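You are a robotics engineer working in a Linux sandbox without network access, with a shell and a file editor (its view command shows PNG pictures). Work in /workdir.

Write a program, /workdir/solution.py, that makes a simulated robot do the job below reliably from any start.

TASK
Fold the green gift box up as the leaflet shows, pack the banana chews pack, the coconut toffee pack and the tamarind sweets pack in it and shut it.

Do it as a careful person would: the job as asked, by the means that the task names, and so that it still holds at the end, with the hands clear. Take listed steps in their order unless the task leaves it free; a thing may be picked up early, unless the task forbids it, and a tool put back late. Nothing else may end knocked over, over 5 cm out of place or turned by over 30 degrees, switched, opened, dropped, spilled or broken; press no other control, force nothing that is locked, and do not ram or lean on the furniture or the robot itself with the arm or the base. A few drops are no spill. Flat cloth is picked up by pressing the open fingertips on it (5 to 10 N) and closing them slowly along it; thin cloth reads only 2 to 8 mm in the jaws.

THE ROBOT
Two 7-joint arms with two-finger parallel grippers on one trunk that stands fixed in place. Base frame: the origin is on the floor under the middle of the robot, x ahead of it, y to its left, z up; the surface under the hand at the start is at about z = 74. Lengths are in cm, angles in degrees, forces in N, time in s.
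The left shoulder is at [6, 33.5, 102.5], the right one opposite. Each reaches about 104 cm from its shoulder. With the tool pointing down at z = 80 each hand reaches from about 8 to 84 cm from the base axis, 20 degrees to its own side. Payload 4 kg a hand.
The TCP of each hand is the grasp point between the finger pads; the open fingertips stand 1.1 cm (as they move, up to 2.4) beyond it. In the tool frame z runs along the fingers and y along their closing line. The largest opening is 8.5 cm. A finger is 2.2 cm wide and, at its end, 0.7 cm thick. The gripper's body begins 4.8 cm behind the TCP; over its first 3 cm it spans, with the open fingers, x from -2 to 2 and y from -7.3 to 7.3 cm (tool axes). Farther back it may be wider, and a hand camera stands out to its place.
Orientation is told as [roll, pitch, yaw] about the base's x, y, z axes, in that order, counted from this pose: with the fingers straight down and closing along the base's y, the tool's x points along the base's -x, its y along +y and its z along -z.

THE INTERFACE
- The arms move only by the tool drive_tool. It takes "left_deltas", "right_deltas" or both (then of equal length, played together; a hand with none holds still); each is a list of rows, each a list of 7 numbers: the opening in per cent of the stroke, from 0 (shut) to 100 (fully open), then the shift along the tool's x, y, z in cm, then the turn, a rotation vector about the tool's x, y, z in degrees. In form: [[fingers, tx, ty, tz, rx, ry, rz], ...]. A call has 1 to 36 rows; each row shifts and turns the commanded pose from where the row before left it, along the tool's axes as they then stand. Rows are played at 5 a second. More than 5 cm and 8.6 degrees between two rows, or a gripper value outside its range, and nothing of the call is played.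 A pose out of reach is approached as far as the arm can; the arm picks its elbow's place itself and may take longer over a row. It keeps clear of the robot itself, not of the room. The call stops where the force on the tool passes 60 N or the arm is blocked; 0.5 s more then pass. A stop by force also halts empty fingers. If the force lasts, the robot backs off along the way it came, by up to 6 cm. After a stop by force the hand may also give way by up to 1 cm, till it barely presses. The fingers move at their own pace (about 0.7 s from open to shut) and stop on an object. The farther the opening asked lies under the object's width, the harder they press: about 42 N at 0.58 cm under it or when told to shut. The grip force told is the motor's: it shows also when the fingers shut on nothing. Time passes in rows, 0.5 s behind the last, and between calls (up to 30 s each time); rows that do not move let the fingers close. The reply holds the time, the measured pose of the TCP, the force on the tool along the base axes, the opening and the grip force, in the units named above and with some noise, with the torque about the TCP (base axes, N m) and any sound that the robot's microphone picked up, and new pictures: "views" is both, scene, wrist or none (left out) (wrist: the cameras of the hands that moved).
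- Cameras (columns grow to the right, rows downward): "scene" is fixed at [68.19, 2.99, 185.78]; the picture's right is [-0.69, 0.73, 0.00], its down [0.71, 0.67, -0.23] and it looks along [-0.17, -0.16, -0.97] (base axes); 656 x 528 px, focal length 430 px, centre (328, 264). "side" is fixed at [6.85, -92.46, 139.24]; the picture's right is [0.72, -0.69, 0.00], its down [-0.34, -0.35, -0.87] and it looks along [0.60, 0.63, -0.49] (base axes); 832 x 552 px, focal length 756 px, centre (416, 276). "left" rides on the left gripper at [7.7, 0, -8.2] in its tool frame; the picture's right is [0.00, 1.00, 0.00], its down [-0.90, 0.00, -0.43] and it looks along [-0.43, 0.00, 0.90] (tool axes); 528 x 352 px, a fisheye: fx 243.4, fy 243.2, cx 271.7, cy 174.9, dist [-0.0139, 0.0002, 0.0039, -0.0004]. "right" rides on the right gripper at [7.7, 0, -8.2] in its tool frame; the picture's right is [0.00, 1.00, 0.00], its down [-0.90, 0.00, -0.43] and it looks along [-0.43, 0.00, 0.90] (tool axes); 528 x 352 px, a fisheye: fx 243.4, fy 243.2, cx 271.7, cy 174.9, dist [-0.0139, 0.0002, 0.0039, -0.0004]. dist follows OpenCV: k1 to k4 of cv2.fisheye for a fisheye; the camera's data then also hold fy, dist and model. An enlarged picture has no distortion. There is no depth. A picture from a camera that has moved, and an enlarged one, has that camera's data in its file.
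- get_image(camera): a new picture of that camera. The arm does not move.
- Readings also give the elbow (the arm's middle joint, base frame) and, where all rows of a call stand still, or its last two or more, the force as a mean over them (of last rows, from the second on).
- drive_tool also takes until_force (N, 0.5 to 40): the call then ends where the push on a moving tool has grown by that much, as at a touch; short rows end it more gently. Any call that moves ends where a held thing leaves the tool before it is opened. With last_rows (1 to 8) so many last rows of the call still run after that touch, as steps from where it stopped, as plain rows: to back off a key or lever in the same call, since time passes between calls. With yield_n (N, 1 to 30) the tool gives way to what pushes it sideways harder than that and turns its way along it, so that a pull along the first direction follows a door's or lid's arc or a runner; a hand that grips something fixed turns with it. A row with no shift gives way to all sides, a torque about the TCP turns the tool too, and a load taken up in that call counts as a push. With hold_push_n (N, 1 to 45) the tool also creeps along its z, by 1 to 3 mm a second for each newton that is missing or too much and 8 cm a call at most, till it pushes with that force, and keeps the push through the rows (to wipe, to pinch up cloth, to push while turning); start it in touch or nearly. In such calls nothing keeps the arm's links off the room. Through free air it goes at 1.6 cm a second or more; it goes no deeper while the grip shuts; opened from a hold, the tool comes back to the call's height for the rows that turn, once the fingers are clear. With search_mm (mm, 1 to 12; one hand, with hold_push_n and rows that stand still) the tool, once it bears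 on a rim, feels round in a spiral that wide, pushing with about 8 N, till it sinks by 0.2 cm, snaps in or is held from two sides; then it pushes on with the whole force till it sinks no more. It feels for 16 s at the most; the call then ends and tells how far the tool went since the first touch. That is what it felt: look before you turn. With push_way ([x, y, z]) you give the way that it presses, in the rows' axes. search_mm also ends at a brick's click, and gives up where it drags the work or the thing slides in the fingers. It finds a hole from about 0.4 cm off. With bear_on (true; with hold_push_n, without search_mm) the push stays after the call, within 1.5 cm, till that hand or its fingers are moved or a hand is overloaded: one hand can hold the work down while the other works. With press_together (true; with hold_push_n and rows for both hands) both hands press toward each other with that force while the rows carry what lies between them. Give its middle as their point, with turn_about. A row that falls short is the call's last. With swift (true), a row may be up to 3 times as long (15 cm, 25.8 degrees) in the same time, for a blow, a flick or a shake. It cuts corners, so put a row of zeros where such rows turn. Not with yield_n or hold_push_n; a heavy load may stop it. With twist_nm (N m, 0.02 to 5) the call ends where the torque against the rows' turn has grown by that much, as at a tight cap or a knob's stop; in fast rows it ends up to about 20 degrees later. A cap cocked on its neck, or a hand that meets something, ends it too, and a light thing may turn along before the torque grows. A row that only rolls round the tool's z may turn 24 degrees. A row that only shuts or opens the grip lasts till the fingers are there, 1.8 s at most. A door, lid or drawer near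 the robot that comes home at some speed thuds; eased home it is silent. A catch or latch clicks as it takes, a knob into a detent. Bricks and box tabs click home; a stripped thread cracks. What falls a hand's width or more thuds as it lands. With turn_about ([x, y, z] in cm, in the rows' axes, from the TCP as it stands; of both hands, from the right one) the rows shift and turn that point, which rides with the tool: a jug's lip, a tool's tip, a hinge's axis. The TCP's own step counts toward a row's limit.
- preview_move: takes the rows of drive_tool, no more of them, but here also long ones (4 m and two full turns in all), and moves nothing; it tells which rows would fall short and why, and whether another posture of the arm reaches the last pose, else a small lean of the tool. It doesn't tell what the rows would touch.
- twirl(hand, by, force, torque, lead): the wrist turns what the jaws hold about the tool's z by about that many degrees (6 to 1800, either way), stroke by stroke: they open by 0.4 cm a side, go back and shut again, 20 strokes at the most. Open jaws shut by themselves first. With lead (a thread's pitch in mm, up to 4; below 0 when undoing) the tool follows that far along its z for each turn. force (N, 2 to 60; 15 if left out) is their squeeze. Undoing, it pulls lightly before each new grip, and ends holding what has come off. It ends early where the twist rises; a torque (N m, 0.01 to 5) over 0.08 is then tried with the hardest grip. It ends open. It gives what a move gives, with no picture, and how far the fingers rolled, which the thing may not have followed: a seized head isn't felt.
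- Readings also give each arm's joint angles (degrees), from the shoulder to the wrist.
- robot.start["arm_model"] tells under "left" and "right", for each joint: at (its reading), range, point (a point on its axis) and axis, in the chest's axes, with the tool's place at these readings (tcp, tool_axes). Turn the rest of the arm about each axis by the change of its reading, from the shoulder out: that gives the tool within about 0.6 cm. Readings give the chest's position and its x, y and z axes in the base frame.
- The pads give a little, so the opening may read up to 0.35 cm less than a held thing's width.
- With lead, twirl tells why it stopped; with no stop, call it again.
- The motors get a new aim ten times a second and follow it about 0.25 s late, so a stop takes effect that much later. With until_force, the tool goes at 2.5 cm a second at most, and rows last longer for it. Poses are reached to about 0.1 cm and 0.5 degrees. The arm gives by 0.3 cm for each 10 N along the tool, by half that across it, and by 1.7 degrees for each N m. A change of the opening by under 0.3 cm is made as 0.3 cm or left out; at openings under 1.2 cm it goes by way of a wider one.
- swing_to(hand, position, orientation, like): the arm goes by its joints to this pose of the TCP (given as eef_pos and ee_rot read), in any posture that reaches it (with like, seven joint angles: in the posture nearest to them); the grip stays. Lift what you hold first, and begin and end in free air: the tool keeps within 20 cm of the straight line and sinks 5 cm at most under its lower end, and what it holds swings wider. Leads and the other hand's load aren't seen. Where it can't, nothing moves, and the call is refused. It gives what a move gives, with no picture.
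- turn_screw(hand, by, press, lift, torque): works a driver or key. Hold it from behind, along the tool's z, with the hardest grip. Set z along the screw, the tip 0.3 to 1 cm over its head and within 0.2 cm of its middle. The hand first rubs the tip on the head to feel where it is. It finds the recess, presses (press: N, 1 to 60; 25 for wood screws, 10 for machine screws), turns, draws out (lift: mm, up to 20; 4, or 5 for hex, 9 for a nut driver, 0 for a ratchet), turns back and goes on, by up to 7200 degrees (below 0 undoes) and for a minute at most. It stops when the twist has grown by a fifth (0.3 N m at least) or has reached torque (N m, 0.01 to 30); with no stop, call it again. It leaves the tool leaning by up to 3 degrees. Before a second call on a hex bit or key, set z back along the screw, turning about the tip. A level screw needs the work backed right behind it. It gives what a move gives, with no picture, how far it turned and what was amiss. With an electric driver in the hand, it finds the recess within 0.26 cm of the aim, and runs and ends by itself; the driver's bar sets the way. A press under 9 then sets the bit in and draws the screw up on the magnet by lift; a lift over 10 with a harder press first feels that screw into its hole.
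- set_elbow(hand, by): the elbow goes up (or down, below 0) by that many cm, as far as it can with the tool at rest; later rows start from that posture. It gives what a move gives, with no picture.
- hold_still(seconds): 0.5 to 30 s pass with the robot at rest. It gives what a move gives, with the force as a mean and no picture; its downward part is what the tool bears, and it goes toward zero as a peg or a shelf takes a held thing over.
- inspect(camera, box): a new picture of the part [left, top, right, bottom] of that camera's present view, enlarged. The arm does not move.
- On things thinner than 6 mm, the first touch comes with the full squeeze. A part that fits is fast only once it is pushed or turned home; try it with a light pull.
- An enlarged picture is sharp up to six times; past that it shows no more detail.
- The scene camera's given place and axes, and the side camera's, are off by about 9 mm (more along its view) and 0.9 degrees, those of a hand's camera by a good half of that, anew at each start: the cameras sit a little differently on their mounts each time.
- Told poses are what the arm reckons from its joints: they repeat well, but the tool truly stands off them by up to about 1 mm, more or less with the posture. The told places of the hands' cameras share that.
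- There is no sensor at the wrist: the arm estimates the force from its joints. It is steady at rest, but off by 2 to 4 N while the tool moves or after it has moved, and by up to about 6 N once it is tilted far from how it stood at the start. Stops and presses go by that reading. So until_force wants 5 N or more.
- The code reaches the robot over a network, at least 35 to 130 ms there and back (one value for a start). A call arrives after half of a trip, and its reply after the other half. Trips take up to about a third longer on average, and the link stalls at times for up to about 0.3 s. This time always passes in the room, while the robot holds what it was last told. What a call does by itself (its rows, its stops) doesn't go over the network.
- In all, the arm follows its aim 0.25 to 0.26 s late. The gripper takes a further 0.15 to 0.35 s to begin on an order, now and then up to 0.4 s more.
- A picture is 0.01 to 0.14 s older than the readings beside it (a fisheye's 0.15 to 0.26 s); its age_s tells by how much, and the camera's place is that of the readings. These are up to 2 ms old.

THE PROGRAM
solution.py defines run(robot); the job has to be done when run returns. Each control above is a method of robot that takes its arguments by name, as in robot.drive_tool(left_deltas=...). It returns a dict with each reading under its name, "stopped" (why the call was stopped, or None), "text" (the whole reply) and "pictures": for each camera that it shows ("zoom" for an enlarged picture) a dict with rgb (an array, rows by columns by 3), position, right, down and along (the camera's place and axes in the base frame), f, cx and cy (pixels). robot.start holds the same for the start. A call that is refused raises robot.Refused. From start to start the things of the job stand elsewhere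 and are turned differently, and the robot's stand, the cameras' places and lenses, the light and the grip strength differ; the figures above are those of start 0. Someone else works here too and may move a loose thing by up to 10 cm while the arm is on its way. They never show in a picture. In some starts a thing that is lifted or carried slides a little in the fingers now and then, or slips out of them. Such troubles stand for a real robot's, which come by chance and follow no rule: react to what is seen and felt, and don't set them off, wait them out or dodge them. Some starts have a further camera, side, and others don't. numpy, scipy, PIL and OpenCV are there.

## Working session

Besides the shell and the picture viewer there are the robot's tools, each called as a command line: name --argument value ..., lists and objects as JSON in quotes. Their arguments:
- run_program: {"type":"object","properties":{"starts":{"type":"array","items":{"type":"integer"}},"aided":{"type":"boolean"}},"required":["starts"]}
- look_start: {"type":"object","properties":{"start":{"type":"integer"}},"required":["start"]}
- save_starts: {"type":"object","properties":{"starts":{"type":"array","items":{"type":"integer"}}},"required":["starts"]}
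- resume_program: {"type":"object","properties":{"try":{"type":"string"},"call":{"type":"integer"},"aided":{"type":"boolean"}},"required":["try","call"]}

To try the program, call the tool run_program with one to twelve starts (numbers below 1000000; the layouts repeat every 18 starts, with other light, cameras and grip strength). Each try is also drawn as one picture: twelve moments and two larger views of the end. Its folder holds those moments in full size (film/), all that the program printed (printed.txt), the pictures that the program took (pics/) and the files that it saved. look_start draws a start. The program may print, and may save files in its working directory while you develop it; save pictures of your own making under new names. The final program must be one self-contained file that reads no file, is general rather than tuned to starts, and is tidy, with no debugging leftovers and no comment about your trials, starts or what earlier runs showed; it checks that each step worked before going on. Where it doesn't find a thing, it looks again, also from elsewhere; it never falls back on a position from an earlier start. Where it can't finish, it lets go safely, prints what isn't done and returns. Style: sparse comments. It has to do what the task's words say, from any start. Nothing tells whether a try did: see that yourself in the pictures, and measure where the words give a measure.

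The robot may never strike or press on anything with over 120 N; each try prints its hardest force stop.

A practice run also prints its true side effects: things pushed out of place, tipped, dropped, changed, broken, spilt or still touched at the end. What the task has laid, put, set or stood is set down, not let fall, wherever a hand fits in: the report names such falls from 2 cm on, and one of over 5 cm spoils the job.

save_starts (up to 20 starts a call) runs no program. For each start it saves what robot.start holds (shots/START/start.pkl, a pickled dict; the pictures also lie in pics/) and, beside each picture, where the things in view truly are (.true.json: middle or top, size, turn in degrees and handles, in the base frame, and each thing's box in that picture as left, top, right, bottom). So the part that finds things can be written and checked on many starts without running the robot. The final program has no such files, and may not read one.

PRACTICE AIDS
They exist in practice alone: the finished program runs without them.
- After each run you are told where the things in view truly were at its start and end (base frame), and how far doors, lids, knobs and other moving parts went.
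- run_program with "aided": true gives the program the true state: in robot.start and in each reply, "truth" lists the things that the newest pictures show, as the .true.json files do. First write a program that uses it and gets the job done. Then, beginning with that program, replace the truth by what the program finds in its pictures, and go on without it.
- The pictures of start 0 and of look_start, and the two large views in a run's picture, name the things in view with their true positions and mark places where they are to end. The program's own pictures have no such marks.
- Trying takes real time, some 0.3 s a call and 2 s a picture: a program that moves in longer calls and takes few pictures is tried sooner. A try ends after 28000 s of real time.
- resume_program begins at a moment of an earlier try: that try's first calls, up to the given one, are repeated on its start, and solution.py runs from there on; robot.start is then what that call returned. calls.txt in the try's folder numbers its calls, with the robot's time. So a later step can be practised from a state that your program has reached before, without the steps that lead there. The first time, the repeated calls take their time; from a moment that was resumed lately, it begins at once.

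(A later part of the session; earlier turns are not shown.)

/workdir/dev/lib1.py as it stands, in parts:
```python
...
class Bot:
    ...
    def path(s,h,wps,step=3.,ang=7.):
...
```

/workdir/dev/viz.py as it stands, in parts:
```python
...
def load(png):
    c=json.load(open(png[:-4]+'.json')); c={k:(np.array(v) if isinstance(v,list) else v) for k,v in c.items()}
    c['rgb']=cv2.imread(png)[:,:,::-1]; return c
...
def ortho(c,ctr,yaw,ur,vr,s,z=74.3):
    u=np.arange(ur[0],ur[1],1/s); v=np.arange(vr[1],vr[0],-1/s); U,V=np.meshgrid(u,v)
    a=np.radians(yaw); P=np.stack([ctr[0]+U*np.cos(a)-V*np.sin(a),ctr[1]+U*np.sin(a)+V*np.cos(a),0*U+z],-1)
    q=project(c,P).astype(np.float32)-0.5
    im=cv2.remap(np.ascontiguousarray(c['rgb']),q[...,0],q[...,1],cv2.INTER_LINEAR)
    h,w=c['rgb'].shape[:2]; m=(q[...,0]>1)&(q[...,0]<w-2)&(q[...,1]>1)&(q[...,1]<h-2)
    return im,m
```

```bash
cd /workdir; ls; ls dev; ls runs | tail -5; cat dev/core.py
```

```text
__pycache__
dev
pics
runs
shots
solution.py
start0
tmp
a1.py
a2.py
core.py
d1.py
dbg.py
e1.py
e2.py
e3.py
e4.py
e5.py
e6.py
e7.py
e8.py
e9.py
kin.py
lg
lib0.py
lib1.py
mk
mock.py
mont.py
ops.py
p1.py
viz.py
018_start16
019_start16
020_start16
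021_start16
022_start16
import cv2
import numpy as np
from scipy.spatial.transform import Rotation as Rot

HANDS = ('left', 'right')
HAND = {-1: 'left', 1: 'right'}
DOWN = np.diag([-1., 1., -1.])
U, V, W = np.eye(3)
STROKE = 8.5
CARD = 0.3


def sind(a):
    return np.sin(np.radians(a))


def cosd(a):
    return np.cos(np.radians(a))


def vec(*a):
    return np.array(a, float)


def unit(a):
    return np.asarray(a, float) / np.linalg.norm(a)


def turn(axis, deg):
    return Rot.from_rotvec(unit(axis) * np.radians(deg)).as_matrix()


def wrap(a, period=360):
    return (a + period / 2) % period - period / 2


def tilt(deg, toward):
    """The upright, tipped toward a level direction."""
    return W * cosd(deg) + unit(toward) * sind(deg)


def aim(up, cam):
    """Tool axes with the wrist in direction `up` and the camera on side `cam`."""
    z = -unit(up)
    x = unit(cam - z * (cam @ z))
    return np.stack([x, np.cross(z, x), z], 1)


def reach(gap):
    """How far the fingertips stand beyond the TCP at this opening."""
    return np.sqrt(5.75 ** 2 - (gap / 2 - 0.57) ** 2) - 3.3


class Pose:
    """A place for the fingertips' middle (or the tool point `ref` beside it), with an opening and a pace."""

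    def __init__(self, at, axes, gap=0.0, step=3.0, ref=(0, 0, 0)):
        self.axes, self.gap, self.step = axes, gap, step
        self.tcp = vec(*at) - axes @ (vec(*ref) + W * reach(gap))


class Arms:
    """Plays poses given in the box's frame: u to the right, v toward the lid, w up from the table."""

    def __init__(self, robot):
        self.robot = robot
        self.state = robot.start
        self.origin, self.axes = vec(0, 0, 74), np.eye(3)
        self.gap = {h: min(STROKE, self.state[h + '_gripper_width']) for h in HANDS}
        self.cmd = {h: self.measured(h) for h in HANDS}

    def call(self, name, **args):
        reply = getattr(self.robot, name)(**args)
        if 'left_eef_pos' in reply:
            self.state = reply
        return reply

    def measured(self, hand):
        axes = Rot.from_euler('xyz', self.state[hand + '_ee_rot'], degrees=True).as_matrix() @ DOWN
        return vec(*self.state[hand + '_eef_pos']), axes

    def set_frame(self, x, y, yaw):
        self.origin, self.axes = vec(x, y, self.origin[2]), turn(W, yaw)

    def tip(self, hand):
        p, axes = self.measured(hand)
        return self.axes.T @ (p + axes[:, 2] * reach(min(STROKE, self.state[hand + '_gripper_width'])) - self.origin)

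    def force(self, hand):
        return self.axes.T @ vec(*self.state[hand + '_contact_force'])

    def here(self, hand, shift=(0, 0, 0), gap=None, step=3.0):
        """The commanded pose, shifted."""
        p, axes = self.cmd[hand]
        pose = Pose((0, 0, 0), self.axes.T @ axes, self.gap[hand] if gap is None else gap, step)
        pose.tcp = self.axes.T @ (p - self.origin) + shift
        return pose

    def rows(self, hand, poses):
        p, axes = self.cmd[hand]
        gap, out = self.gap[hand], []
        for pose in poses:
            q, to = self.origin + self.axes @ pose.tcp, self.axes @ pose.axes
            spin = Rot.from_matrix(axes.T @ to).as_rotvec()
            n = int(np.ceil(max(np.linalg.norm(q - p) / pose.step, np.degrees(np.linalg.norm(spin)) / 8, 1) - 1e-6))
            for t in np.arange(1, n + 1) / n:
                out.append((p + (q - p) * t, axes @ Rot.from_rotvec(spin * t).as_matrix(), gap + (pose.gap - gap) * t))
            p, axes, gap = q, to, pose.gap
        return out

    def move(self, plans, **args):
        """Plays a list of poses for each hand; tells whether it ran to its end."""
        tracks = {h: self.rows(h, poses) for h, poses in plans.items()}
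        length = max(map(len, tracks.values()))
        for track in tracks.values():
            track += track[-1:] * (length - len(track))
        for first in range(0, length, 36):
            deltas = {}
            for hand, track in tracks.items():
                p, axes = self.cmd[hand]
                deltas[hand + '_deltas'] = rows = []
                for q, to, gap in track[first:first + 36]:
                    spin = Rot.from_matrix(axes.T @ to).as_rotvec(degrees=True)
                    rows.append([float(x) for x in (np.clip(gap / STROKE * 100, 0, 100), *axes.T @ (q - p), *spin)])
                    p, axes, self.gap[hand] = q, to, gap
                self.cmd[hand] = p, axes
            reply = self.call('drive_tool', **deltas, **args)
            short = [h for h in HANDS if reply['stopped'] or h + ' hand out of reach' in reply['text']]
            for hand in short:
                self.cmd[hand] = self.measured(hand)
            if short:
                return False
        return True

    def go(self, hand, *poses, **args):
        return self.move({hand: poses}, **args)

    def wait(self, seconds):
        self.call('hold_still', seconds=seconds)

    def swing(self, hand, position, axes, like):
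        angles = Rot.from_matrix(axes @ DOWN).as_euler('xyz', degrees=True)
        self.call('swing_to', hand=hand, position=[float(x) for x in position],
                  orientation=[float(x) for x in angles], like=list(like))
        self.cmd = {h: self.measured(h) for h in HANDS}
```

```bash
cd /workdir; cat dev/dbg.py; cat dev/ops.py; cat dev/a2.py; cat dev/mk dev/lg
```

```text
# ---------------------------------------------------------------- dev only
import pickle, os, sys
LOG = open('log.txt', 'w')
RESUME = None
def log(*a):
    print(*a, file=LOG); LOG.flush()
def f1(v, n=1): return '[' + ' '.join(f'{x:.{n}f}' for x in v) + ']'
SHORT = {'front wall': 'FW', 'back wall': 'BW', 'lid': 'LID', 'tuck flap': 'TK'}
for s_, S_ in (('left', 'L'), ('right', 'R')):
    for n_, N_ in (('front ear', 'FE'), ('back ear', 'BE'), ('outer wall', 'O'), ('wall top', 'T'), ('inner wall', 'I'), ('lid wing', 'W')): SHORT[s_ + ' ' + n_] = S_ + N_
class Dev(Arms):
    def __init__(s, robot):
        Arms.__init__(s, robot); s.n = 0; s.T = {}; s.x = {}; s.states = {}; s.last = {}
        if s.state['time'] > 0.5 and RESUME:
            st = pickle.load(open(f'/workdir/runs/{RESUME}/states.pkl', 'rb'))
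            k = min(st, key=lambda k: (abs(st[k]['time'] - s.state['time']), -k)); d = st[k]
            s.cmd, s.gap, s.origin, s.axes, s.n, s.x, s.T = d['cmd'], d['gap'], d['origin'], d['axes'], k, d['x'], d['T']
            s.states = {j: v for j, v in st.items() if j <= k}
            log('resumed', k, d['time'], s.state['time'])
        else:
            for cam, c in robot.start.get('pictures', {}).items():
                if cam in ('scene', 'side'): s.x[cam] = {k: v for k, v in c.items() if k != 'rgb'}
        s.take(s.state)
    def take(s, o):
        for t in o.get('truth', []): t['t'] = s.n; s.T[t['name'].replace('green gift box ', '')] = t
    def save(s):
        s.states[s.n] = pickle.loads(pickle.dumps(dict(time=s.state['time'], cmd=s.cmd, gap=s.gap, origin=s.origin, axes=s.axes, x=s.x, T=s.T, o={k: v for k, v in s.state.items() if k not in ('pictures', 'truth', 'arm_model')})))
        pickle.dump(s.states, open('states.pkl', 'wb'))
    def call(s, name, **kw):
        s.save()
        o = Arms.call(s, name, **kw); s.n += 1; s.take(o)
        for l in o['text'].split('\n'):
            if any(k in l for k in ('sound', 'heard', 'click', 'short', 'stopped', 'reach')): log(f'   #{s.n}>>', l[:170])
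        return o
    def refit(s):
        if 'green gift box' not in s.T: return
        t = s.T['green gift box']; c = np.array(t['centre']); a = t['yaw']; num = den = 0
        for n, (pu, pv) in {'left outer wall': (-10.83, 0), 'right outer wall': (10.83, 0), 'front wall': (0, -6.65), 'back wall': (0, 6.65)}.items():
            if n in s.T and s.T[n]['t'] == t['t']:
                d = np.array(s.T[n]['pivot']) - c; e = wrap(np.degrees(np.arctan2(d[1], d[0]) - np.arctan2(pv, pu)) - a)
                num += e * (pu * pu + pv * pv); den += pu * pu + pv * pv
        s.set_frame(c[0], c[1], a + num / (den + 150))
    def angle(s, short, default=0):
        return next((s.T[n]['now'] for n in SHORT if SHORT[n] == short and n in s.T), default)
    def show(s, tag, hs=HANDS, j=False):
        s.save()
        if MOCK: return s.robot.report(s, tag)
        t = s.T.get('green gift box'); bx = ''
        if t: bx = 'box' + f1(s.axes.T @ (np.array(t['centre']) - s.origin)) + f" {wrap(t['yaw'] - np.degrees(np.arctan2(s.axes[1, 0], s.axes[0, 0]))):.0f}" + (f" tilt{t['tilt']}" if t['tilt'] else '')
        an = ' '.join(f"{SHORT[n]}{s.T[n]['now']:.0f}" for n in SHORT if n in s.T and s.T[n]['t'] == s.n and abs(s.T[n]['now']) > 0.5)
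        log(f"#{s.n} {tag}:", *[f"{h[0]}{f1(s.tip(h))} F{f1(s.force(h), 0)}" + (f" g{s.state[h + '_gripper_width']:.1f}" if s.state[h + '_gripper_width'] > 0.1 else '') + (f1(s.state[h + '_joint angles'], 0) if j else '') for h in ([hs] if isinstance(hs, str) else hs)], bx, an)
    def zoom(s, cam, u, v, w, half):
        if cam not in s.x: return
        c = s.x[cam]; d = s.origin + s.axes @ vec(u, v, w) - c['position']; z = d @ c['along']
        x = c['cx'] + c['f'] * (d @ c['right']) / z; y = c['cy'] + c['f'] * (d @ c['down']) / z; r = c['f'] * half / z
        o = s.call('inspect', camera=cam, box=[int(max(0, x - r * 1.3)), int(max(0, y - r)), int(min(2 * c['cx'], x + r * 1.3)), int(min(2 * c['cy'], y + r))]); s.save(); return o


MOCK = False
HOME = (1, 34, -35, 80, 20, 72, 142)
CANON = (49, 5, -90)


def home(b):
    for s, h in HAND.items():
        b.swing(h, (46, -s * 20, 98), DOWN, HOME)


def drag(b, x, y, yaw, lean=20, gap=0, depth=0.7):
    """two shut fingers slide the flat blank to the pose"""
    now = np.degrees(np.arctan2(b.axes[1, 0], b.axes[0, 0])); da = wrap(yaw - now)
    R = b.axes.T @ aim(tilt(lean, -U), -U); depth -= 0.77 * sind(lean)
    d = turn(W, -da / 2) @ b.axes.T @ vec(0, -1, 0)
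    P = {h: vec(0, 1.5, 0) + s * 12.5 * d for s, h in HAND.items()}
    b.move({h: [Pose(P[h] + 6 * W, R, gap), Pose(P[h] + 1.3 * W, R, gap, 2), Pose(P[h] - depth * W, R, gap, 0.5)] for h in HANDS})
    b.show('pressed')
    shift = b.axes.T @ (vec(x, y, 74) - b.origin)
    n = int(max(abs(da) / 3, np.linalg.norm(shift), 1))
    b.move({h: [Pose(shift * t + turn(W, da * t) @ P[h] - depth * W, turn(W, da * t) @ R, gap) for t in np.arange(1, n + 1) / n] for h in HANDS})
    b.set_frame(x, y, yaw)
    b.show('dragged')
    b.move({h: [b.here(h, (0, 0, 1.5), step=0.7), b.here(h, (0, 0, 10))] for h in HANDS})


def press(b, h, at, R, gap, depth=1.6):
    low = 1.1 * abs(R[2, 0]) * 0.7
    at = vec(*at) + W * (low + CARD)
    b.go(h, Pose(at - R[:, 2] * 10, R, gap), Pose(at + W * 0.8, R, gap), Pose(at - W * depth, R, gap, 0.5))


def unpress(b, h, depth=2.2):
    b.go(h, b.here(h, (0, 0, depth), step=0.7), b.here(h, W * depth - b.here(h).axes[:, 2] * 9))


def pry(b, s, hinge, length, cam, top=72, pre=0.7):
    F, out = HAND[s], s * U
    hinge = vec(*hinge, 0); R = aim(W, cam)
    ref = (R.T @ -out) * 0.65
    P = lambda x, w, st: Pose(hinge + out * x + W * w, R, 0, st, ref)
    b.go(F, P(length + 1, 8, 3), P(length + 1, 0.8, 2), P(length + 1, -0.2, 0.35), P(length - 0.9, -0.2, 0.35))
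    e = (b.tip(F) - hinge) @ out - 0.65
    b.show(f'in e={e - length:.2f}', F)
    A = lambda a: P((e - pre) * cosd(a) + 0.13 * sind(a), 0.15 + (e - pre) * sind(a) - 0.13 * cosd(a) - 0.2 * max(0, 1 - a / 10), 0.6)
    b.go(F, *[A(a) for a in range(0, top + 1, 4)]); b.show(f'   {top}', F)
    b.wait(1)
    b.go(F, b.here(F, out * 0.7 + W * 1.2, step=0.7), b.here(F, out * 3 + W * 4)); b.show('   off', F)


def scoop(s, hinge, length, cam, gap=7):
    """open jaws whose lower finger slides along the table under a raised flap"""
    R = aim(tilt(54, s * U), cam)
    ref = vec(0, np.sign(R[:, 1] @ -W) * (gap / 2 + 0.33), -0.33)
    P = lambda x, w, st: Pose(vec(*hinge, 0) + s * U * x + W * w, R, gap, st, ref)
    return [P(length + 2, 6, 3), P(length + 1.5, 0.65, 1.5), P(3.6, 0.65, 0.8)]


def back_wall(b, s=-1):
    F, H = HAND[s], HAND[-s]
    b.zoom('scene', s * 6, 16, 0, 12); b.refit()
    b.go(F, Pose((s * 17, 20, 10), aim(W, -s * U)))
    press(b, H, (-s * 4, 20.5, 0), aim(tilt(20, -V), -V), 8.5, 1.4); b.show('hold')
    pry(b, s, (s * 9.7, 20.5), 5.5, V)
    unpress(b, H); b.refit()
    press(b, H, (s * 3, -3.5, 0), aim(tilt(33, -V), -V), 8.5, 1.5); b.show('hold')

    def wing(th, phi, lid, gap=0, step=1.5, v=19, depth=2.0):
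        Rb = turn(U, th); Rl = Rb @ turn(U, lid)
        o = vec(0, 6.65, 0.15) + Rb @ V * 6.5 + Rl @ vec(s * 9.7, v - 13.15, 0)
        out = Rl @ (s * U * cosd(phi) + W * sind(phi))
        return Pose(o + out * depth, aim(out, Rl @ V), gap, step)
    b.go(F, *scoop(s, (s * 9.7, 19), 5.5, V)); b.show('scoop', F)
    b.go(F, wing(0, 45, 0, 1.6, 0.5)); b.show('round wing', F)
    b.go(F, wing(0, 45, 0)); b.wait(0.5)
    f = lambda t: wing(t, np.interp(t, (5, 70, 120, 160), (45, 0, 0, -20)), np.interp(t, (100, 160), (0, -50)))
    b.go(F, *[f(t) for t in range(5, 141, 5)]); b.show('140')
    b.go(F, *[f(t) for t in range(145, 161, 5)]); b.show('160', j=True)
    b.zoom('side', 0, 5, 8, 22); b.wait(4)
    b.go(F, *[wing(t, np.interp(t, (85, 160), (5, -20)), np.interp(t, (85, 160), (-15, -50))) for t in range(155, 84, -5)]); b.show('back')
    b.go(F, b.here(F, gap=5)); b.wait(0.5); b.go(F, b.here(F, (s * 7, 0, 0))); b.show('let go')
    unpress(b, H)


def front_wall(b, s=1):
    F, H = HAND[s], HAND[-s]
    b.go(H, Pose((-s * 22, 0, 16), aim(tilt(30, -s * U), s * U)), Pose((-s * 16, -9, 14), aim(W, -V)))
    b.go(F, Pose((s * 22, -9, 12), aim(W, -V)))
    b.zoom('scene', s * 6, -5, 0, 12); b.refit()
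    press(b, H, (-s * 2, -8.5, 0), aim(tilt(10, -V), -V), 8.5, 1.4); b.show('hold')
    pry(b, s, (s * 10.5, -9.5), 6.2, -V)
    unpress(b, H); b.refit()
    press(b, H, (-s * 1, 1.8, 0), aim(tilt(6, -V), -V), 8.5, 1.7); b.show('hold')

    def ear(th, phi, gap=0, step=1.5, r=3.6, beta=14):
        Rw = turn(-U, th)
        out, radial = Rw @ (s * U * cosd(phi) + W * sind(phi)), Rw @ -V
        up = out * cosd(beta) + radial * sind(beta)
        return Pose(vec(s * 10.5, -6.65, 0.15) + radial * r + out * 2.4, aim(up, radial), gap, step)
    b.go(F, *scoop(s, (s * 10.5, -10.3), 6.2, -V)); b.show('scoop', F)
    b.go(F, ear(0, 42, 1.6, 0.5)); b.show('round ear', F)
    b.go(F, ear(0, 42)); b.wait(0.5)
    f = lambda t: ear(t, np.interp(t, (0, 90, 160), (42, 0, -40)))
    b.go(F, *[f(t) for t in range(5, 151, 5)]); b.show('150')
    b.wait(5)
    b.go(F, *[f(t) for t in range(145, 84, -5)]); b.show('back')
    b.go(F, b.here(F, gap=4)); b.wait(0.5); b.go(F, b.here(F, -7 * b.here(F).axes[:, 2])); b.show('let go')
    unpress(b, H)


def ear_in(b, s, t, top=155):
    """sweeps the ear on side s of the front (t=-1) or back (t=1) wall round its hinge"""
    F = HAND[s]
    hinge = vec(s * 10.5, t * 6.75, 1.1)

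    def pose(a, r=4.8, clear=0.0, w=0.0, step=1.2):
        along, outer = s * U * cosd(a) - t * V * sind(a), s * U * sind(a) + t * V * cosd(a)
        up = unit(tilt(42, s * U) - V * (np.interp(a, (70, 140), (0, 0.35)) if t > 0 else 0))
        R = aim(up, -V)
        half = np.abs(R[:, :2].T @ outer) @ (1.1, 0.65)
        return Pose(hinge + along * r + outer * (0.15 + half + clear) + W * w, R, 0, step)
    a0 = -22
    b.go(F, pose(a0, 7.5, 1, 8, 3), pose(a0, 7.5, 1, 0, 2), pose(a0, 5.3, 1))
    b.go(F, *[pose(a, np.interp(a, (30, 90), (5.3, 4.8))) for a in range(a0, top + 1, 8)], pose(top)); b.show(f'ear {s} {t}', F)
    b.wait(4)
    b.go(F, *[pose(a, step=2) for a in range(top, 59, -15)], pose(60, 6, 1.5, 1, 2), pose(60, 9, 2, 9, 3)); b.show('   off', F)


def ears(b, s):
    F, H = HAND[s], HAND[-s]
    b.zoom('scene', s * 5, 0, 0, 12); b.refit()
    b.go(F, Pose((s * 24, -3, 12), aim(tilt(42, s * U), -V)))
    press(b, H, (-s * 3, -0.5, 0), aim(tilt(6, -V), -V), 7, 1.4); b.show('hold')
    ear_in(b, s, -1)
    ear_in(b, s, 1)
    unpress(b, H)


def run(robot):
    b = Dev(robot); b.refit()
    home(b)
    if MOCK: b.set_frame(52.9, -4, -69)
    b.zoom('scene', 0, 8, 0, 22); b.refit()
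    drag(b, *CANON); b.show('canon'); b.refit()
    drag(b, *CANON, 0, 5); b.show('canon'); b.refit()
    back_wall(b)
    front_wall(b)
    b.zoom('scene', 0, 0, 0, 20); b.show('walls')
    ears(b, 1); b.zoom('scene', 0, 0, 0, 20); b.show('ears')
    ears(b, -1); b.zoom('scene', 0, 0, 0, 20); b.show('ears')
#!/bin/bash
cd /workdir; cat dev/core.py dev/dbg.py "${@/#/dev/}" > solution.py; python3 -m py_compile solution.py
#!/bin/bash
cat $(ls -d /workdir/runs/*|tail -1)/log.txt
```

```bash
cd /workdir; cat dev/kin.py; cat dev/mock.py; cat dev/viz.py; cat dev/mont.py
```

```text
# offline arm kinematics, hand model and a mock robot (dev only)
import numpy as np, pickle
from scipy.spatial.transform import Rotation as Rot
from scipy.spatial import cKDTree
S=pickle.load(open('/workdir/shots/16/start.pkl','rb'))
CH=np.array(S['chest position'])
class Arm:
    def __init__(s,h):
        m=S['arm_model'][h]; s.h=h; s.at=np.array(m['at']); s.rng=np.array(m['range']); s.pt=np.array(m['point'])+CH; s.ax=np.array(m['axis'])
        s.tcp=np.array(m['tcp'])+CH; s.R=np.array(m['tool_axes']).T
    def fk(s,q):
        R=np.eye(3); t=np.zeros(3); P=[];A=[]
        for i in range(7):
            P.append(R@s.pt[i]+t); A.append(R@s.ax[i])
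            Q=Rot.from_rotvec(s.ax[i]*np.radians(q[i]-s.at[i])).as_matrix()
            t=t+R@(s.pt[i]-Q@s.pt[i]); R=R@Q
        return R@s.tcp+t,R@s.R,np.array(P),np.array(A)
    def ik(s,q,p,R,it=25):
        q=q.copy()
        for k in range(it):
            x,Q,P,A=s.fk(q); e=np.r_[(p-x),30*Rot.from_matrix(R@Q.T).as_rotvec()]
            if k>2 and np.linalg.norm(e)<0.01: break
            J=np.vstack([np.cross(A,x-P).T,30*A.T])
            mid=s.rng.mean(1); half=(s.rng[:,1]-s.rng[:,0])/2; z=(q-mid)/half
            w=1/(1+60*np.maximum(0,abs(z)-0.85)**2*100)
            Jw=J*w; dq=w*(J.T@np.linalg.solve(Jw@J.T+np.eye(6)*1.0,e))
            if k<2:
                N=np.eye(7)-np.linalg.pinv(J)@J; dq+=N@(-0.06*z**7+0.0005*np.r_[np.cross(A[:3],P[3]-P[:3])[:,2],0,0,0,0])
            q=np.clip(q+np.degrees(dq*min(1,0.3/(abs(dq).max()+1e-9))),s.rng[:,0],s.rng[:,1])
        x,Q,P,A=s.fk(q)
        return q,np.linalg.norm(p-x),np.degrees(Rot.from_matrix(R@Q.T).magnitude())
def tipz(gap): return 1.1-4.4+np.sqrt(5.75**2-(gap/2-0.57)**2)
def boxpts(x0,x1,y0,y1,z0,z1,st=0.6):
    g=[np.linspace(a,b,max(2,int(abs(b-a)/st)+1)) for a,b in((x0,x1),(y0,y1),(z0,z1))]
    P=np.stack(np.meshgrid(*g,indexing='ij'),-1); m=np.ones(P.shape[:3],bool); m[1:-1,1:-1,1:-1]=False
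    return P[m]
def link(a,b,r,hx):
    a=np.array(a);b=np.array(b); n=int(np.linalg.norm(b-a)/0.5)+2; out=[]
    for t in np.linspace(0,1,n):
        c=a+(b-a)*t
        for an in np.arange(0,360,45):
            for x in np.linspace(-hx,hx,5): out.append([x,c[0]+r*np.cos(np.radians(an)),c[1]+r*np.sin(np.radians(an))])
    return np.array(out)
def cyl(r,z0,z1):
    return np.array([[r*np.cos(a),r*np.sin(a),z] for z in np.arange(z0,z1,0.8) for a in np.linspace(0,6.283,30,endpoint=False)])
_H={}
def hand(g):
    k=int(round(g/5))
    if k in _H: return _H[k]
    gap=k*5*0.085; h=gap/2; t=tipz(gap); al=np.arcsin((h-0.57)/5.75); q=np.radians(40.06)-al
    cj=(3.06+3.15*np.cos(q)+0.41*np.sin(q),5.49+3.15*np.sin(q)-0.41*np.cos(q)-13.84); fj=(h+2.55,t-5.1)
    f={'pad':boxpts(-1.1,1.1,h,h+0.65,t-3.75,t-0.05,0.35),
       'follower':np.vstack([link((h+0.95,t-1.6),(h+1.0,t-3.6),0.35,0.75),link((h+1.0,t-3.9),fj,0.5,1.35)]),
       'link':np.vstack([link(fj,cj,0.6,1.1),link(cj,(3.06,-8.35),0.7,1.35),link((h+0.75,t-4.45),(1.32,-7.75),0.6,1.95)])}
    f={n:np.vstack([P,P*[1,-1,1]]) for n,P in f.items()}
    f['palm']=boxpts(-3,3,-3.7,3.7,-10.2,-6.5); f['cyl']=np.vstack([cyl(3.75,-24,-10.2),cyl(4.7,-35,-24)])
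    f['block']=boxpts(-5.7,-3,-1.5,1.5,-11.8,-8.2); f['cam']=boxpts(5,9.5,-2,2,-11.6,-8.0); f['vision']=boxpts(3.7,8,-4.5,4.5,-16,-14)
    P=np.vstack(list(f.values())); L=np.concatenate([[n]*len(v) for n,v in f.items()]); _H[k]=(P,L); return _H[k]
def world(p,R,g): P,L=hand(g); return p+P@R.T,L
def hh(a,b):
    A,La=world(*a); B,Lb=world(*b); d,i=cKDTree(A).query(B,distance_upper_bound=8); k=d.argmin()
    return (d[k],La[i[k]],Lb[k]) if d[k]<8 else (8,'','')
def panels(an):
    """name -> (origin, e1, e2, outline) in the box frame; an: dict of short names"""
    def r(ax,a): return Rot.from_rotvec(np.array(ax,float)*np.radians(a)).as_matrix()
    g=lambda k:an.get(k,0); out={}
    def add(n,par,piv,ax,poly):
        R,t=out[par][:2] if par else (np.eye(3),np.array([0,0,0.15])); Q=r(ax,g(n)); piv=np.array([*piv,0.])
        out[n]=(R@Q,t+R@(piv-Q@piv),np.array(poly,float))
    add('base',None,(0,0),(1,0,0),[(-10.83,-6.65),(10.83,-6.65),(10.83,6.65),(-10.83,6.65)])
    add('FW','base',(0,-6.65),(-1,0,0),[(-10.5,-6.65),(10.5,-6.65),(10.5,-13.15),(-10.5,-13.15)])
    add('BW','base',(0,6.65),(1,0,0),[(-10.5,6.65),(10.5,6.65),(10.5,13.15),(-10.5,13.15)])
    add('LID','BW',(0,13.15),(1,0,0),[(-9.7,13.15),(9.7,13.15),(9.7,26.1),(-9.7,26.1)])
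    add('TK','LID',(0,26.1),(1,0,0),[(-9.2,26.1),(9.2,26.1),(9.2,30.5),(7.7,32),(-7.7,32),(-9.2,30.5)])
    for s,c in((1,'R'),(-1,'L')):
        m=lambda P:[(s*u,v) for u,v in P]; ax=(0,-s,0)
        for t,e,w in((-1,'FE','FW'),(1,'BE','BW')): add(c+e,w,(s*10.5,0),ax,m([(10.5,t*6.85),(16.7,t*6.85),(16.7,t*11.55),(14.2,t*12.85),(10.5,t*12.85)]))
        add(c+'O','base',(s*10.83,0),ax,m([(10.83,-6.8),(17.34,-6.8),(17.34,6.8),(10.83,6.8)]))
        add(c+'T',c+'O',(s*17.34,0),ax,m([(17.34,-6.8),(18,-6.8),(18,6.8),(17.34,6.8)]))
        add(c+'I',c+'T',(s*18,0),ax,m([(18,-6.35),(24.5,-6.05),(24.5,6.05),(18,6.35)]))
        add(c+'W','LID',(s*9.7,0),ax,m([(9.7,13.3),(12,14.2),(14,16.6),(15.2,18.8),(15.2,23.2),(9.7,25.4)]))
    return out
def panelpts(an,st=0.3):
    import cv2; out={}
    for n,(R,t,poly) in panels(an).items():
        a,b=poly.min(0),poly.max(0); U=np.stack(np.meshgrid(np.arange(a[0],b[0],st),np.arange(a[1],b[1],st)),-1).reshape(-1,2)
        e=np.roll(poly,-1,0)-poly; c=e[:,0]*(U[:,None,1]-poly[:,1])-e[:,1]*(U[:,None,0]-poly[:,0]); U=U[(c>=-1e-6).all(1)|(c<=1e-6).all(1)]
        out[n]=np.c_[U,np.zeros(len(U))]@R.T+t
    return out
def clear(pose,an,lim=1.0,skip=('pad',)):
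    """pose in the box frame; nearest non-pad hand part to each panel"""
    P,L=world(*pose); m=~np.isin(L,skip); P,L=P[m],L[m]; T=cKDTree(P); s=''
    for n,Q in panelpts(an).items():
        d,i=T.query(Q,distance_upper_bound=lim+.15); k=d.argmin()
        if d[k]<lim+.15: s+=f' {n}~{L[i[k]]}:{d[k]-.15:.1f}'
    k=P[:,2].argmin()
    if P[k,2]<lim: s+=f' table~{L[k]}:{P[k,2]:.1f}'
    return s
def family(h,p,R,j1s=range(-90,121,15)):
    """postures for a TCP pose, one for each reading of joint 1 that has a solution"""
    a=Arm(h); keep=a.rng.copy(); rng=np.random.default_rng(0); out=[]
    for j1 in j1s:
        seen=[]
        for seed in ([j1,35,-35,80,20,70,140],[j1,50,0,70,0,60,0],[j1,50,40,90,0,60,-100],[j1,70,-60,90,0,40,100],[j1,50,30,110,70,20,60]):
            a.rng=keep.copy(); a.rng[0]=(j1-.01,j1+.01)
            q,e,er=a.ik(np.array(seed,float),p,R,60)
            if e<0.1 and er<0.5 and q[1]>0 and not any(abs(q-s).max()<8 for s in seen): seen.append(q); out.append((q,a.fk(q)[2][3]))
    return out
# python3 dev/mock.py [x y yaw]: dry run of solution.py; prints hand-hand / table clearance and IK trouble per show()
import sys,os; sys.path.insert(0,'/workdir/dev'); os.chdir('/workdir/tmp')
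from kin import *
D=np.diag([-1.,1,-1]); H=('left','right')
class Mock:
    class Refused(Exception): pass
    def __init__(s):
        s.arm={h:Arm(h) for h in H}; s.q={h:np.array([1,34,-35,80,20,72,142.]) for h in H}; s.g={h:0 for h in H}; s.t=0
        s.p={h:s.arm[h].fk(s.q[h])[:2] for h in H}; s.start=s.read(); s.reset()
    def reset(s): s.hh=(8,'',''); s.tb=(9,''); s.ik={h:0 for h in H}; s.lim={h:(0,0,0) for h in H}
    def read(s):
        o={'stopped':None,'text':'','time':s.t,'pictures':{}}
        for h in H:
            o[h+'_eef_pos']=s.p[h][0]; o[h+'_ee_rot']=Rot.from_matrix(s.p[h][1]@D).as_euler('xyz',degrees=True); o[h+'_gripper_width']=s.g[h]*.085
            o[h+'_contact_force']=[0,0,0]; o[h+'_joint angles']=s.q[h]; o[h+'_grip_force']=0
        return o
    def drive_tool(s,**k):
        n=len(k.get('left_deltas') or k['right_deltas']); s.t+=n*.2+.5
        for i in range(n):
            for h in H:
                if h+'_deltas' not in k: continue
                r=k[h+'_deltas'][i]; p,R=s.p[h]; assert np.linalg.norm(r[1:4])<=5 and np.linalg.norm(r[4:])<=8.6
                s.p[h]=(p+R@r[1:4],R@Rot.from_rotvec(r[4:],degrees=True).as_matrix()); s.g[h]=r[0]
                s.q[h],e,er=s.arm[h].ik(s.q[h],*s.p[h]); s.ik[h]=max(s.ik[h],e+er/3)
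                z=abs(s.q[h]-s.arm[h].rng.mean(1))/np.diff(s.arm[h].rng)[:,0]*2; j=z.argmax(); s.lim[h]=max(s.lim[h],(z[j],j+1,s.q[h][j]))
                P,L=world(*s.p[h],s.g[h]); m=~np.isin(L,('pad','follower')); j=P[m,2].argmin(); s.tb=min(s.tb,(P[m,2][j]-74,h[0]+L[m][j]))
            s.hh=min(s.hh,hh((*s.p['left'],s.g['left']),(*s.p['right'],s.g['right'])))
        return s.read()
    def swing_to(s,hand,position,orientation,like):
        R=Rot.from_euler('xyz',orientation,degrees=True).as_matrix()@D; s.p[hand]=(np.array(position),R); s.q[hand]=s.arm[hand].ik(np.array(like,float),*s.p[hand],200)[0]; return s.read()
    def hold_still(s,seconds): s.t+=seconds; return s.read()
    def __getattr__(s,n):
        if n in('inspect','get_image','set_elbow'): return lambda **k:s.read()
        raise AttributeError(n)
    def report(s,b,tag):
        t=f'{s.t:4.0f}s {tag}:'
        if s.hh[0]<3: t+=f' hands {s.hh[0]:.1f} {s.hh[1]}/{s.hh[2]}'
        if s.tb[0]<1.2: t+=f' table {s.tb[0]:.1f} {s.tb[1]}'
        for h in H:
            if s.ik[h]>0.3: t+=f' {h} IK {s.ik[h]:.1f}'
            if s.lim[h][0]>0.9: t+=f' {h} j{s.lim[h][1]}={s.lim[h][2]:.0f}'
            if 'an' in b.x: c=clear((b.axes.T@(s.p[h][0]-b.origin),b.axes.T@s.p[h][1],s.g[h]),b.x['an']); t+=f' | {h[0]}{c}' if c else ''
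        print(t); s.reset()
ns={}; exec(open('/workdir/solution.py').read(),ns); ns['RESUME']=None; ns['MOCK']=True; ns['run'](Mock())
import numpy as np, cv2, json, glob
def load(png):
    c=json.load(open(png[:-4]+'.json')); c={k:(np.array(v) if isinstance(v,list) else v) for k,v in c.items()}
    c['rgb']=cv2.imread(png)[:,:,::-1]; return c
def project(c,P):
    d=np.asarray(P,float)-c['position']; x=d@c['right']; y=d@c['down']; z=d@c['along']
    if c.get('model')=='fisheye':
        r=np.hypot(x,y)+1e-9; t=np.arctan2(r,z); k=c['dist']; td=t*(1+k[0]*t**2+k[1]*t**4+k[2]*t**6+k[3]*t**8)
        return np.stack([c['cx']+c['f']*td*x/r,c['cy']+c['fy']*td*y/r],-1)
    return np.stack([c['cx']+c['f']*x/z,c['cy']+c['f']*y/z],-1)
def ortho(c,ctr,yaw,ur,vr,s,z=74.3):
    u=np.arange(ur[0],ur[1],1/s); v=np.arange(vr[1],vr[0],-1/s); U,V=np.meshgrid(u,v)
    a=np.radians(yaw); P=np.stack([ctr[0]+U*np.cos(a)-V*np.sin(a),ctr[1]+U*np.sin(a)+V*np.cos(a),0*U+z],-1)
    q=project(c,P).astype(np.float32)-0.5
    im=cv2.remap(np.ascontiguousarray(c['rgb']),q[...,0],q[...,1],cv2.INTER_LINEAR)
    h,w=c['rgb'].shape[:2]; m=(q[...,0]>1)&(q[...,0]<w-2)&(q[...,1]>1)&(q[...,1]<h-2)
    return im,m
import sys,glob,cv2,numpy as np,os
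run=sorted(glob.glob('/workdir/runs/*'))[-1] if sys.argv[1]=='last' else glob.glob(f'/workdir/runs/{sys.argv[1]}*')[0]
fs=sorted(f for f in glob.glob(run+'/pics/*.png') if not os.path.basename(f).startswith('000'))
if len(sys.argv)>2 and sys.argv[2]!='all': fs=[f for f in fs if any(os.path.basename(f).startswith(k.zfill(3)) for k in sys.argv[2].split(','))]
w=int(sys.argv[3]) if len(sys.argv)>3 else 500; h=int(w*0.76)
ims=[]
for f in fs:
    i=cv2.imread(f); s=min(w/i.shape[1],h/i.shape[0]); i=cv2.resize(i,None,fx=s,fy=s,interpolation=cv2.INTER_AREA)
    o=np.zeros((h,w,3),np.uint8); o[:i.shape[0],:i.shape[1]]=i[:h,:w]; o=(255*(o/255.)**0.75).astype(np.uint8); cv2.putText(o,os.path.basename(f)[:-4],(4,14),0,0.5,(0,255,255)); ims.append(o)
nc=min(len(ims),max(1,1600//w))
while len(ims)%nc: ims.append(np.zeros_like(ims[0]))
cv2.imwrite('/workdir/tmp/m.png',np.vstack([np.hstack(ims[i:i+nc]) for i in range(0,len(ims),nc)]))
print(run,len(fs))
```

```bash
cd /workdir; ls start0/pics; ls shots/16/pics
```

```text
000_left.json
000_left.png
000_right.json
000_right.png
000_scene.json
000_scene.png
000_side.json
000_side.png
000_left.json
000_left.png
000_left.true.json
000_right.json
000_right.png
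000_right.true.json
000_scene.json
000_scene.png
000_scene.true.json
000_side.json
000_side.png
000_side.true.json
```

View /workdir/start0/pics/000_scene.png

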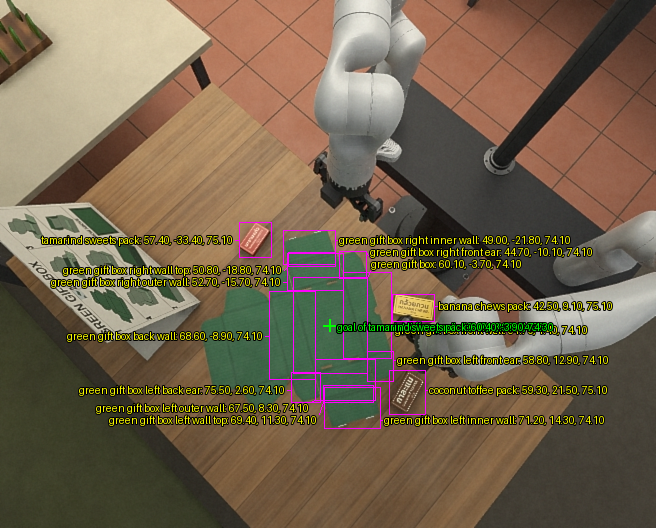

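View /workdir/start0/pics/000_side.png

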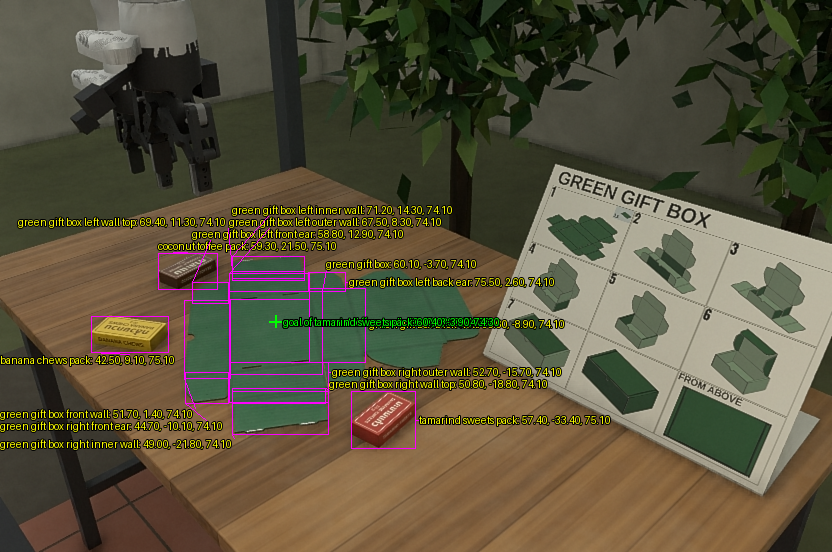

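```bash
cd /workdir; python3 - <<'E'
import json,glob
for k in range(18):
    T={}
    for f in glob.glob(f'shots/{k}/pics/*.true.json'):
        d=json.load(open(f)); d=d if isinstance(d,list) else d.get('things',d)
        for t in d: T[t['name']]=t
    if k==0: print([n for n in T if 'box' not in n]); print(T.get('banana chews pack')); print([t for n,t in T.items() if 'leaf' in n])
    s=f'{k:2d} '
    for n,t in sorted(T.items()):
        if n=='green gift box' or 'box' not in n:
            c=t.get('centre') or t.get('top'); s+=f"{n[:3]}({c[0]:.0f},{c[1]:.0f},{t.get('yaw',0):.0f}) "
    print(s, 'side' if glob.glob(f'shots/{k}/pics/*side.png') else '')
E
python3 - <<'E'
import sys; sys.path.insert(0,'/workdir/dev')
from viz import *
ims=[]
for k in range(18):
    c=load(f'/workdir/shots/{k}/pics/000_scene.png')
    im,m=ortho(c,(0,0),-90,(-65,65),(10,115),2.0,74)
    im=np.ascontiguousarray(im[:,:,::-1]); im=(255*(im/255.)**0.8).astype(np.uint8)
    for y in (-40,0,40):
        for x in (30,50,70,90): cv2.circle(im,(int((65-y)*2),int((115-x)*2)),1,(0,0,255),-1)
    cv2.putText(im,str(k),(4,14),0,0.5,(0,255,255)); ims.append(im)
cv2.imwrite('/workdir/tmp/m.png',np.vstack([np.hstack(ims[i:i+6]) for i in range(0,18,6)]))
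E
```

```text
['banana chews pack', 'coconut toffee pack', 'tamarind sweets pack']
{'name': 'banana chews pack', 'centre': [42.5, 9.1, 75.1], 'size': [10.0, 5.0, 2.2], 'yaw': 123.0, 'tilt': 0, 'foot_top_z': [74.0, 76.2], 'box': [176, 12, 268, 93]}
[]
 0 ban(42,9,123) coc(59,22,-168) gre(60,-4,-122) tam(57,-33,-169)  side
 1 ban(37,47,105) coc(64,25,10) gre(43,10,-98) tam(50,-31,-107)  side
 2 ban(40,32,-110) coc(55,27,166) gre(51,-7,-58) tam(51,-34,-104)  side
 3 ban(39,41,-31) coc(51,49,54) gre(47,12,-109) tam(41,-28,-39)  side
 4 ban(35,40,175) coc(58,31,-47) gre(61,12,-179) tam(44,-28,177)  side
 5 ban(41,36,-31) coc(63,29,-41) gre(46,7,-119) tam(44,-29,-115)  side
 6 ban(86,28,-44) coc(68,26,-129) gre(53,-6,-68) tam(65,-39,-15)  side
 7 ban(33,40,146) coc(59,25,-17) gre(45,-5,-76) tam(30,-30,-51)  side
 8 ban(43,16,-153) coc(41,30,-75) gre(41,-10,-67) tam(38,-41,134)  side
 9 ban(34,37,-4) coc(65,40,149) gre(59,1,63) tam(44,-30,164)  side
10 ban(44,38,-18) coc(60,31,94) gre(54,-2,-64) tam(57,-35,-130)  side
11 ban(39,37,-71) coc(55,29,88) gre(39,-5,-61) tam(33,-33,151)  side
12 ban(36,22,22) coc(54,37,18) gre(48,-6,150) tam(49,-42,-149)  side
13 ban(48,35,81) coc(63,29,-90) gre(59,6,-167) tam(43,-30,-167)  side
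14 ban(46,12,180) coc(33,27,-94) gre(58,-11,-91) tam(52,-45,2)  side
15 ban(52,27,-165) coc(68,18,160) gre(56,-4,-83) tam(41,-54,-26)  side
16 ban(44,39,-81) coc(56,28,3) gre(53,-4,-69) tam(41,-33,-10)  side
17 ban(38,38,-168) coc(56,38,-173) gre(43,3,-76) tam(52,-31,-71)  side
```

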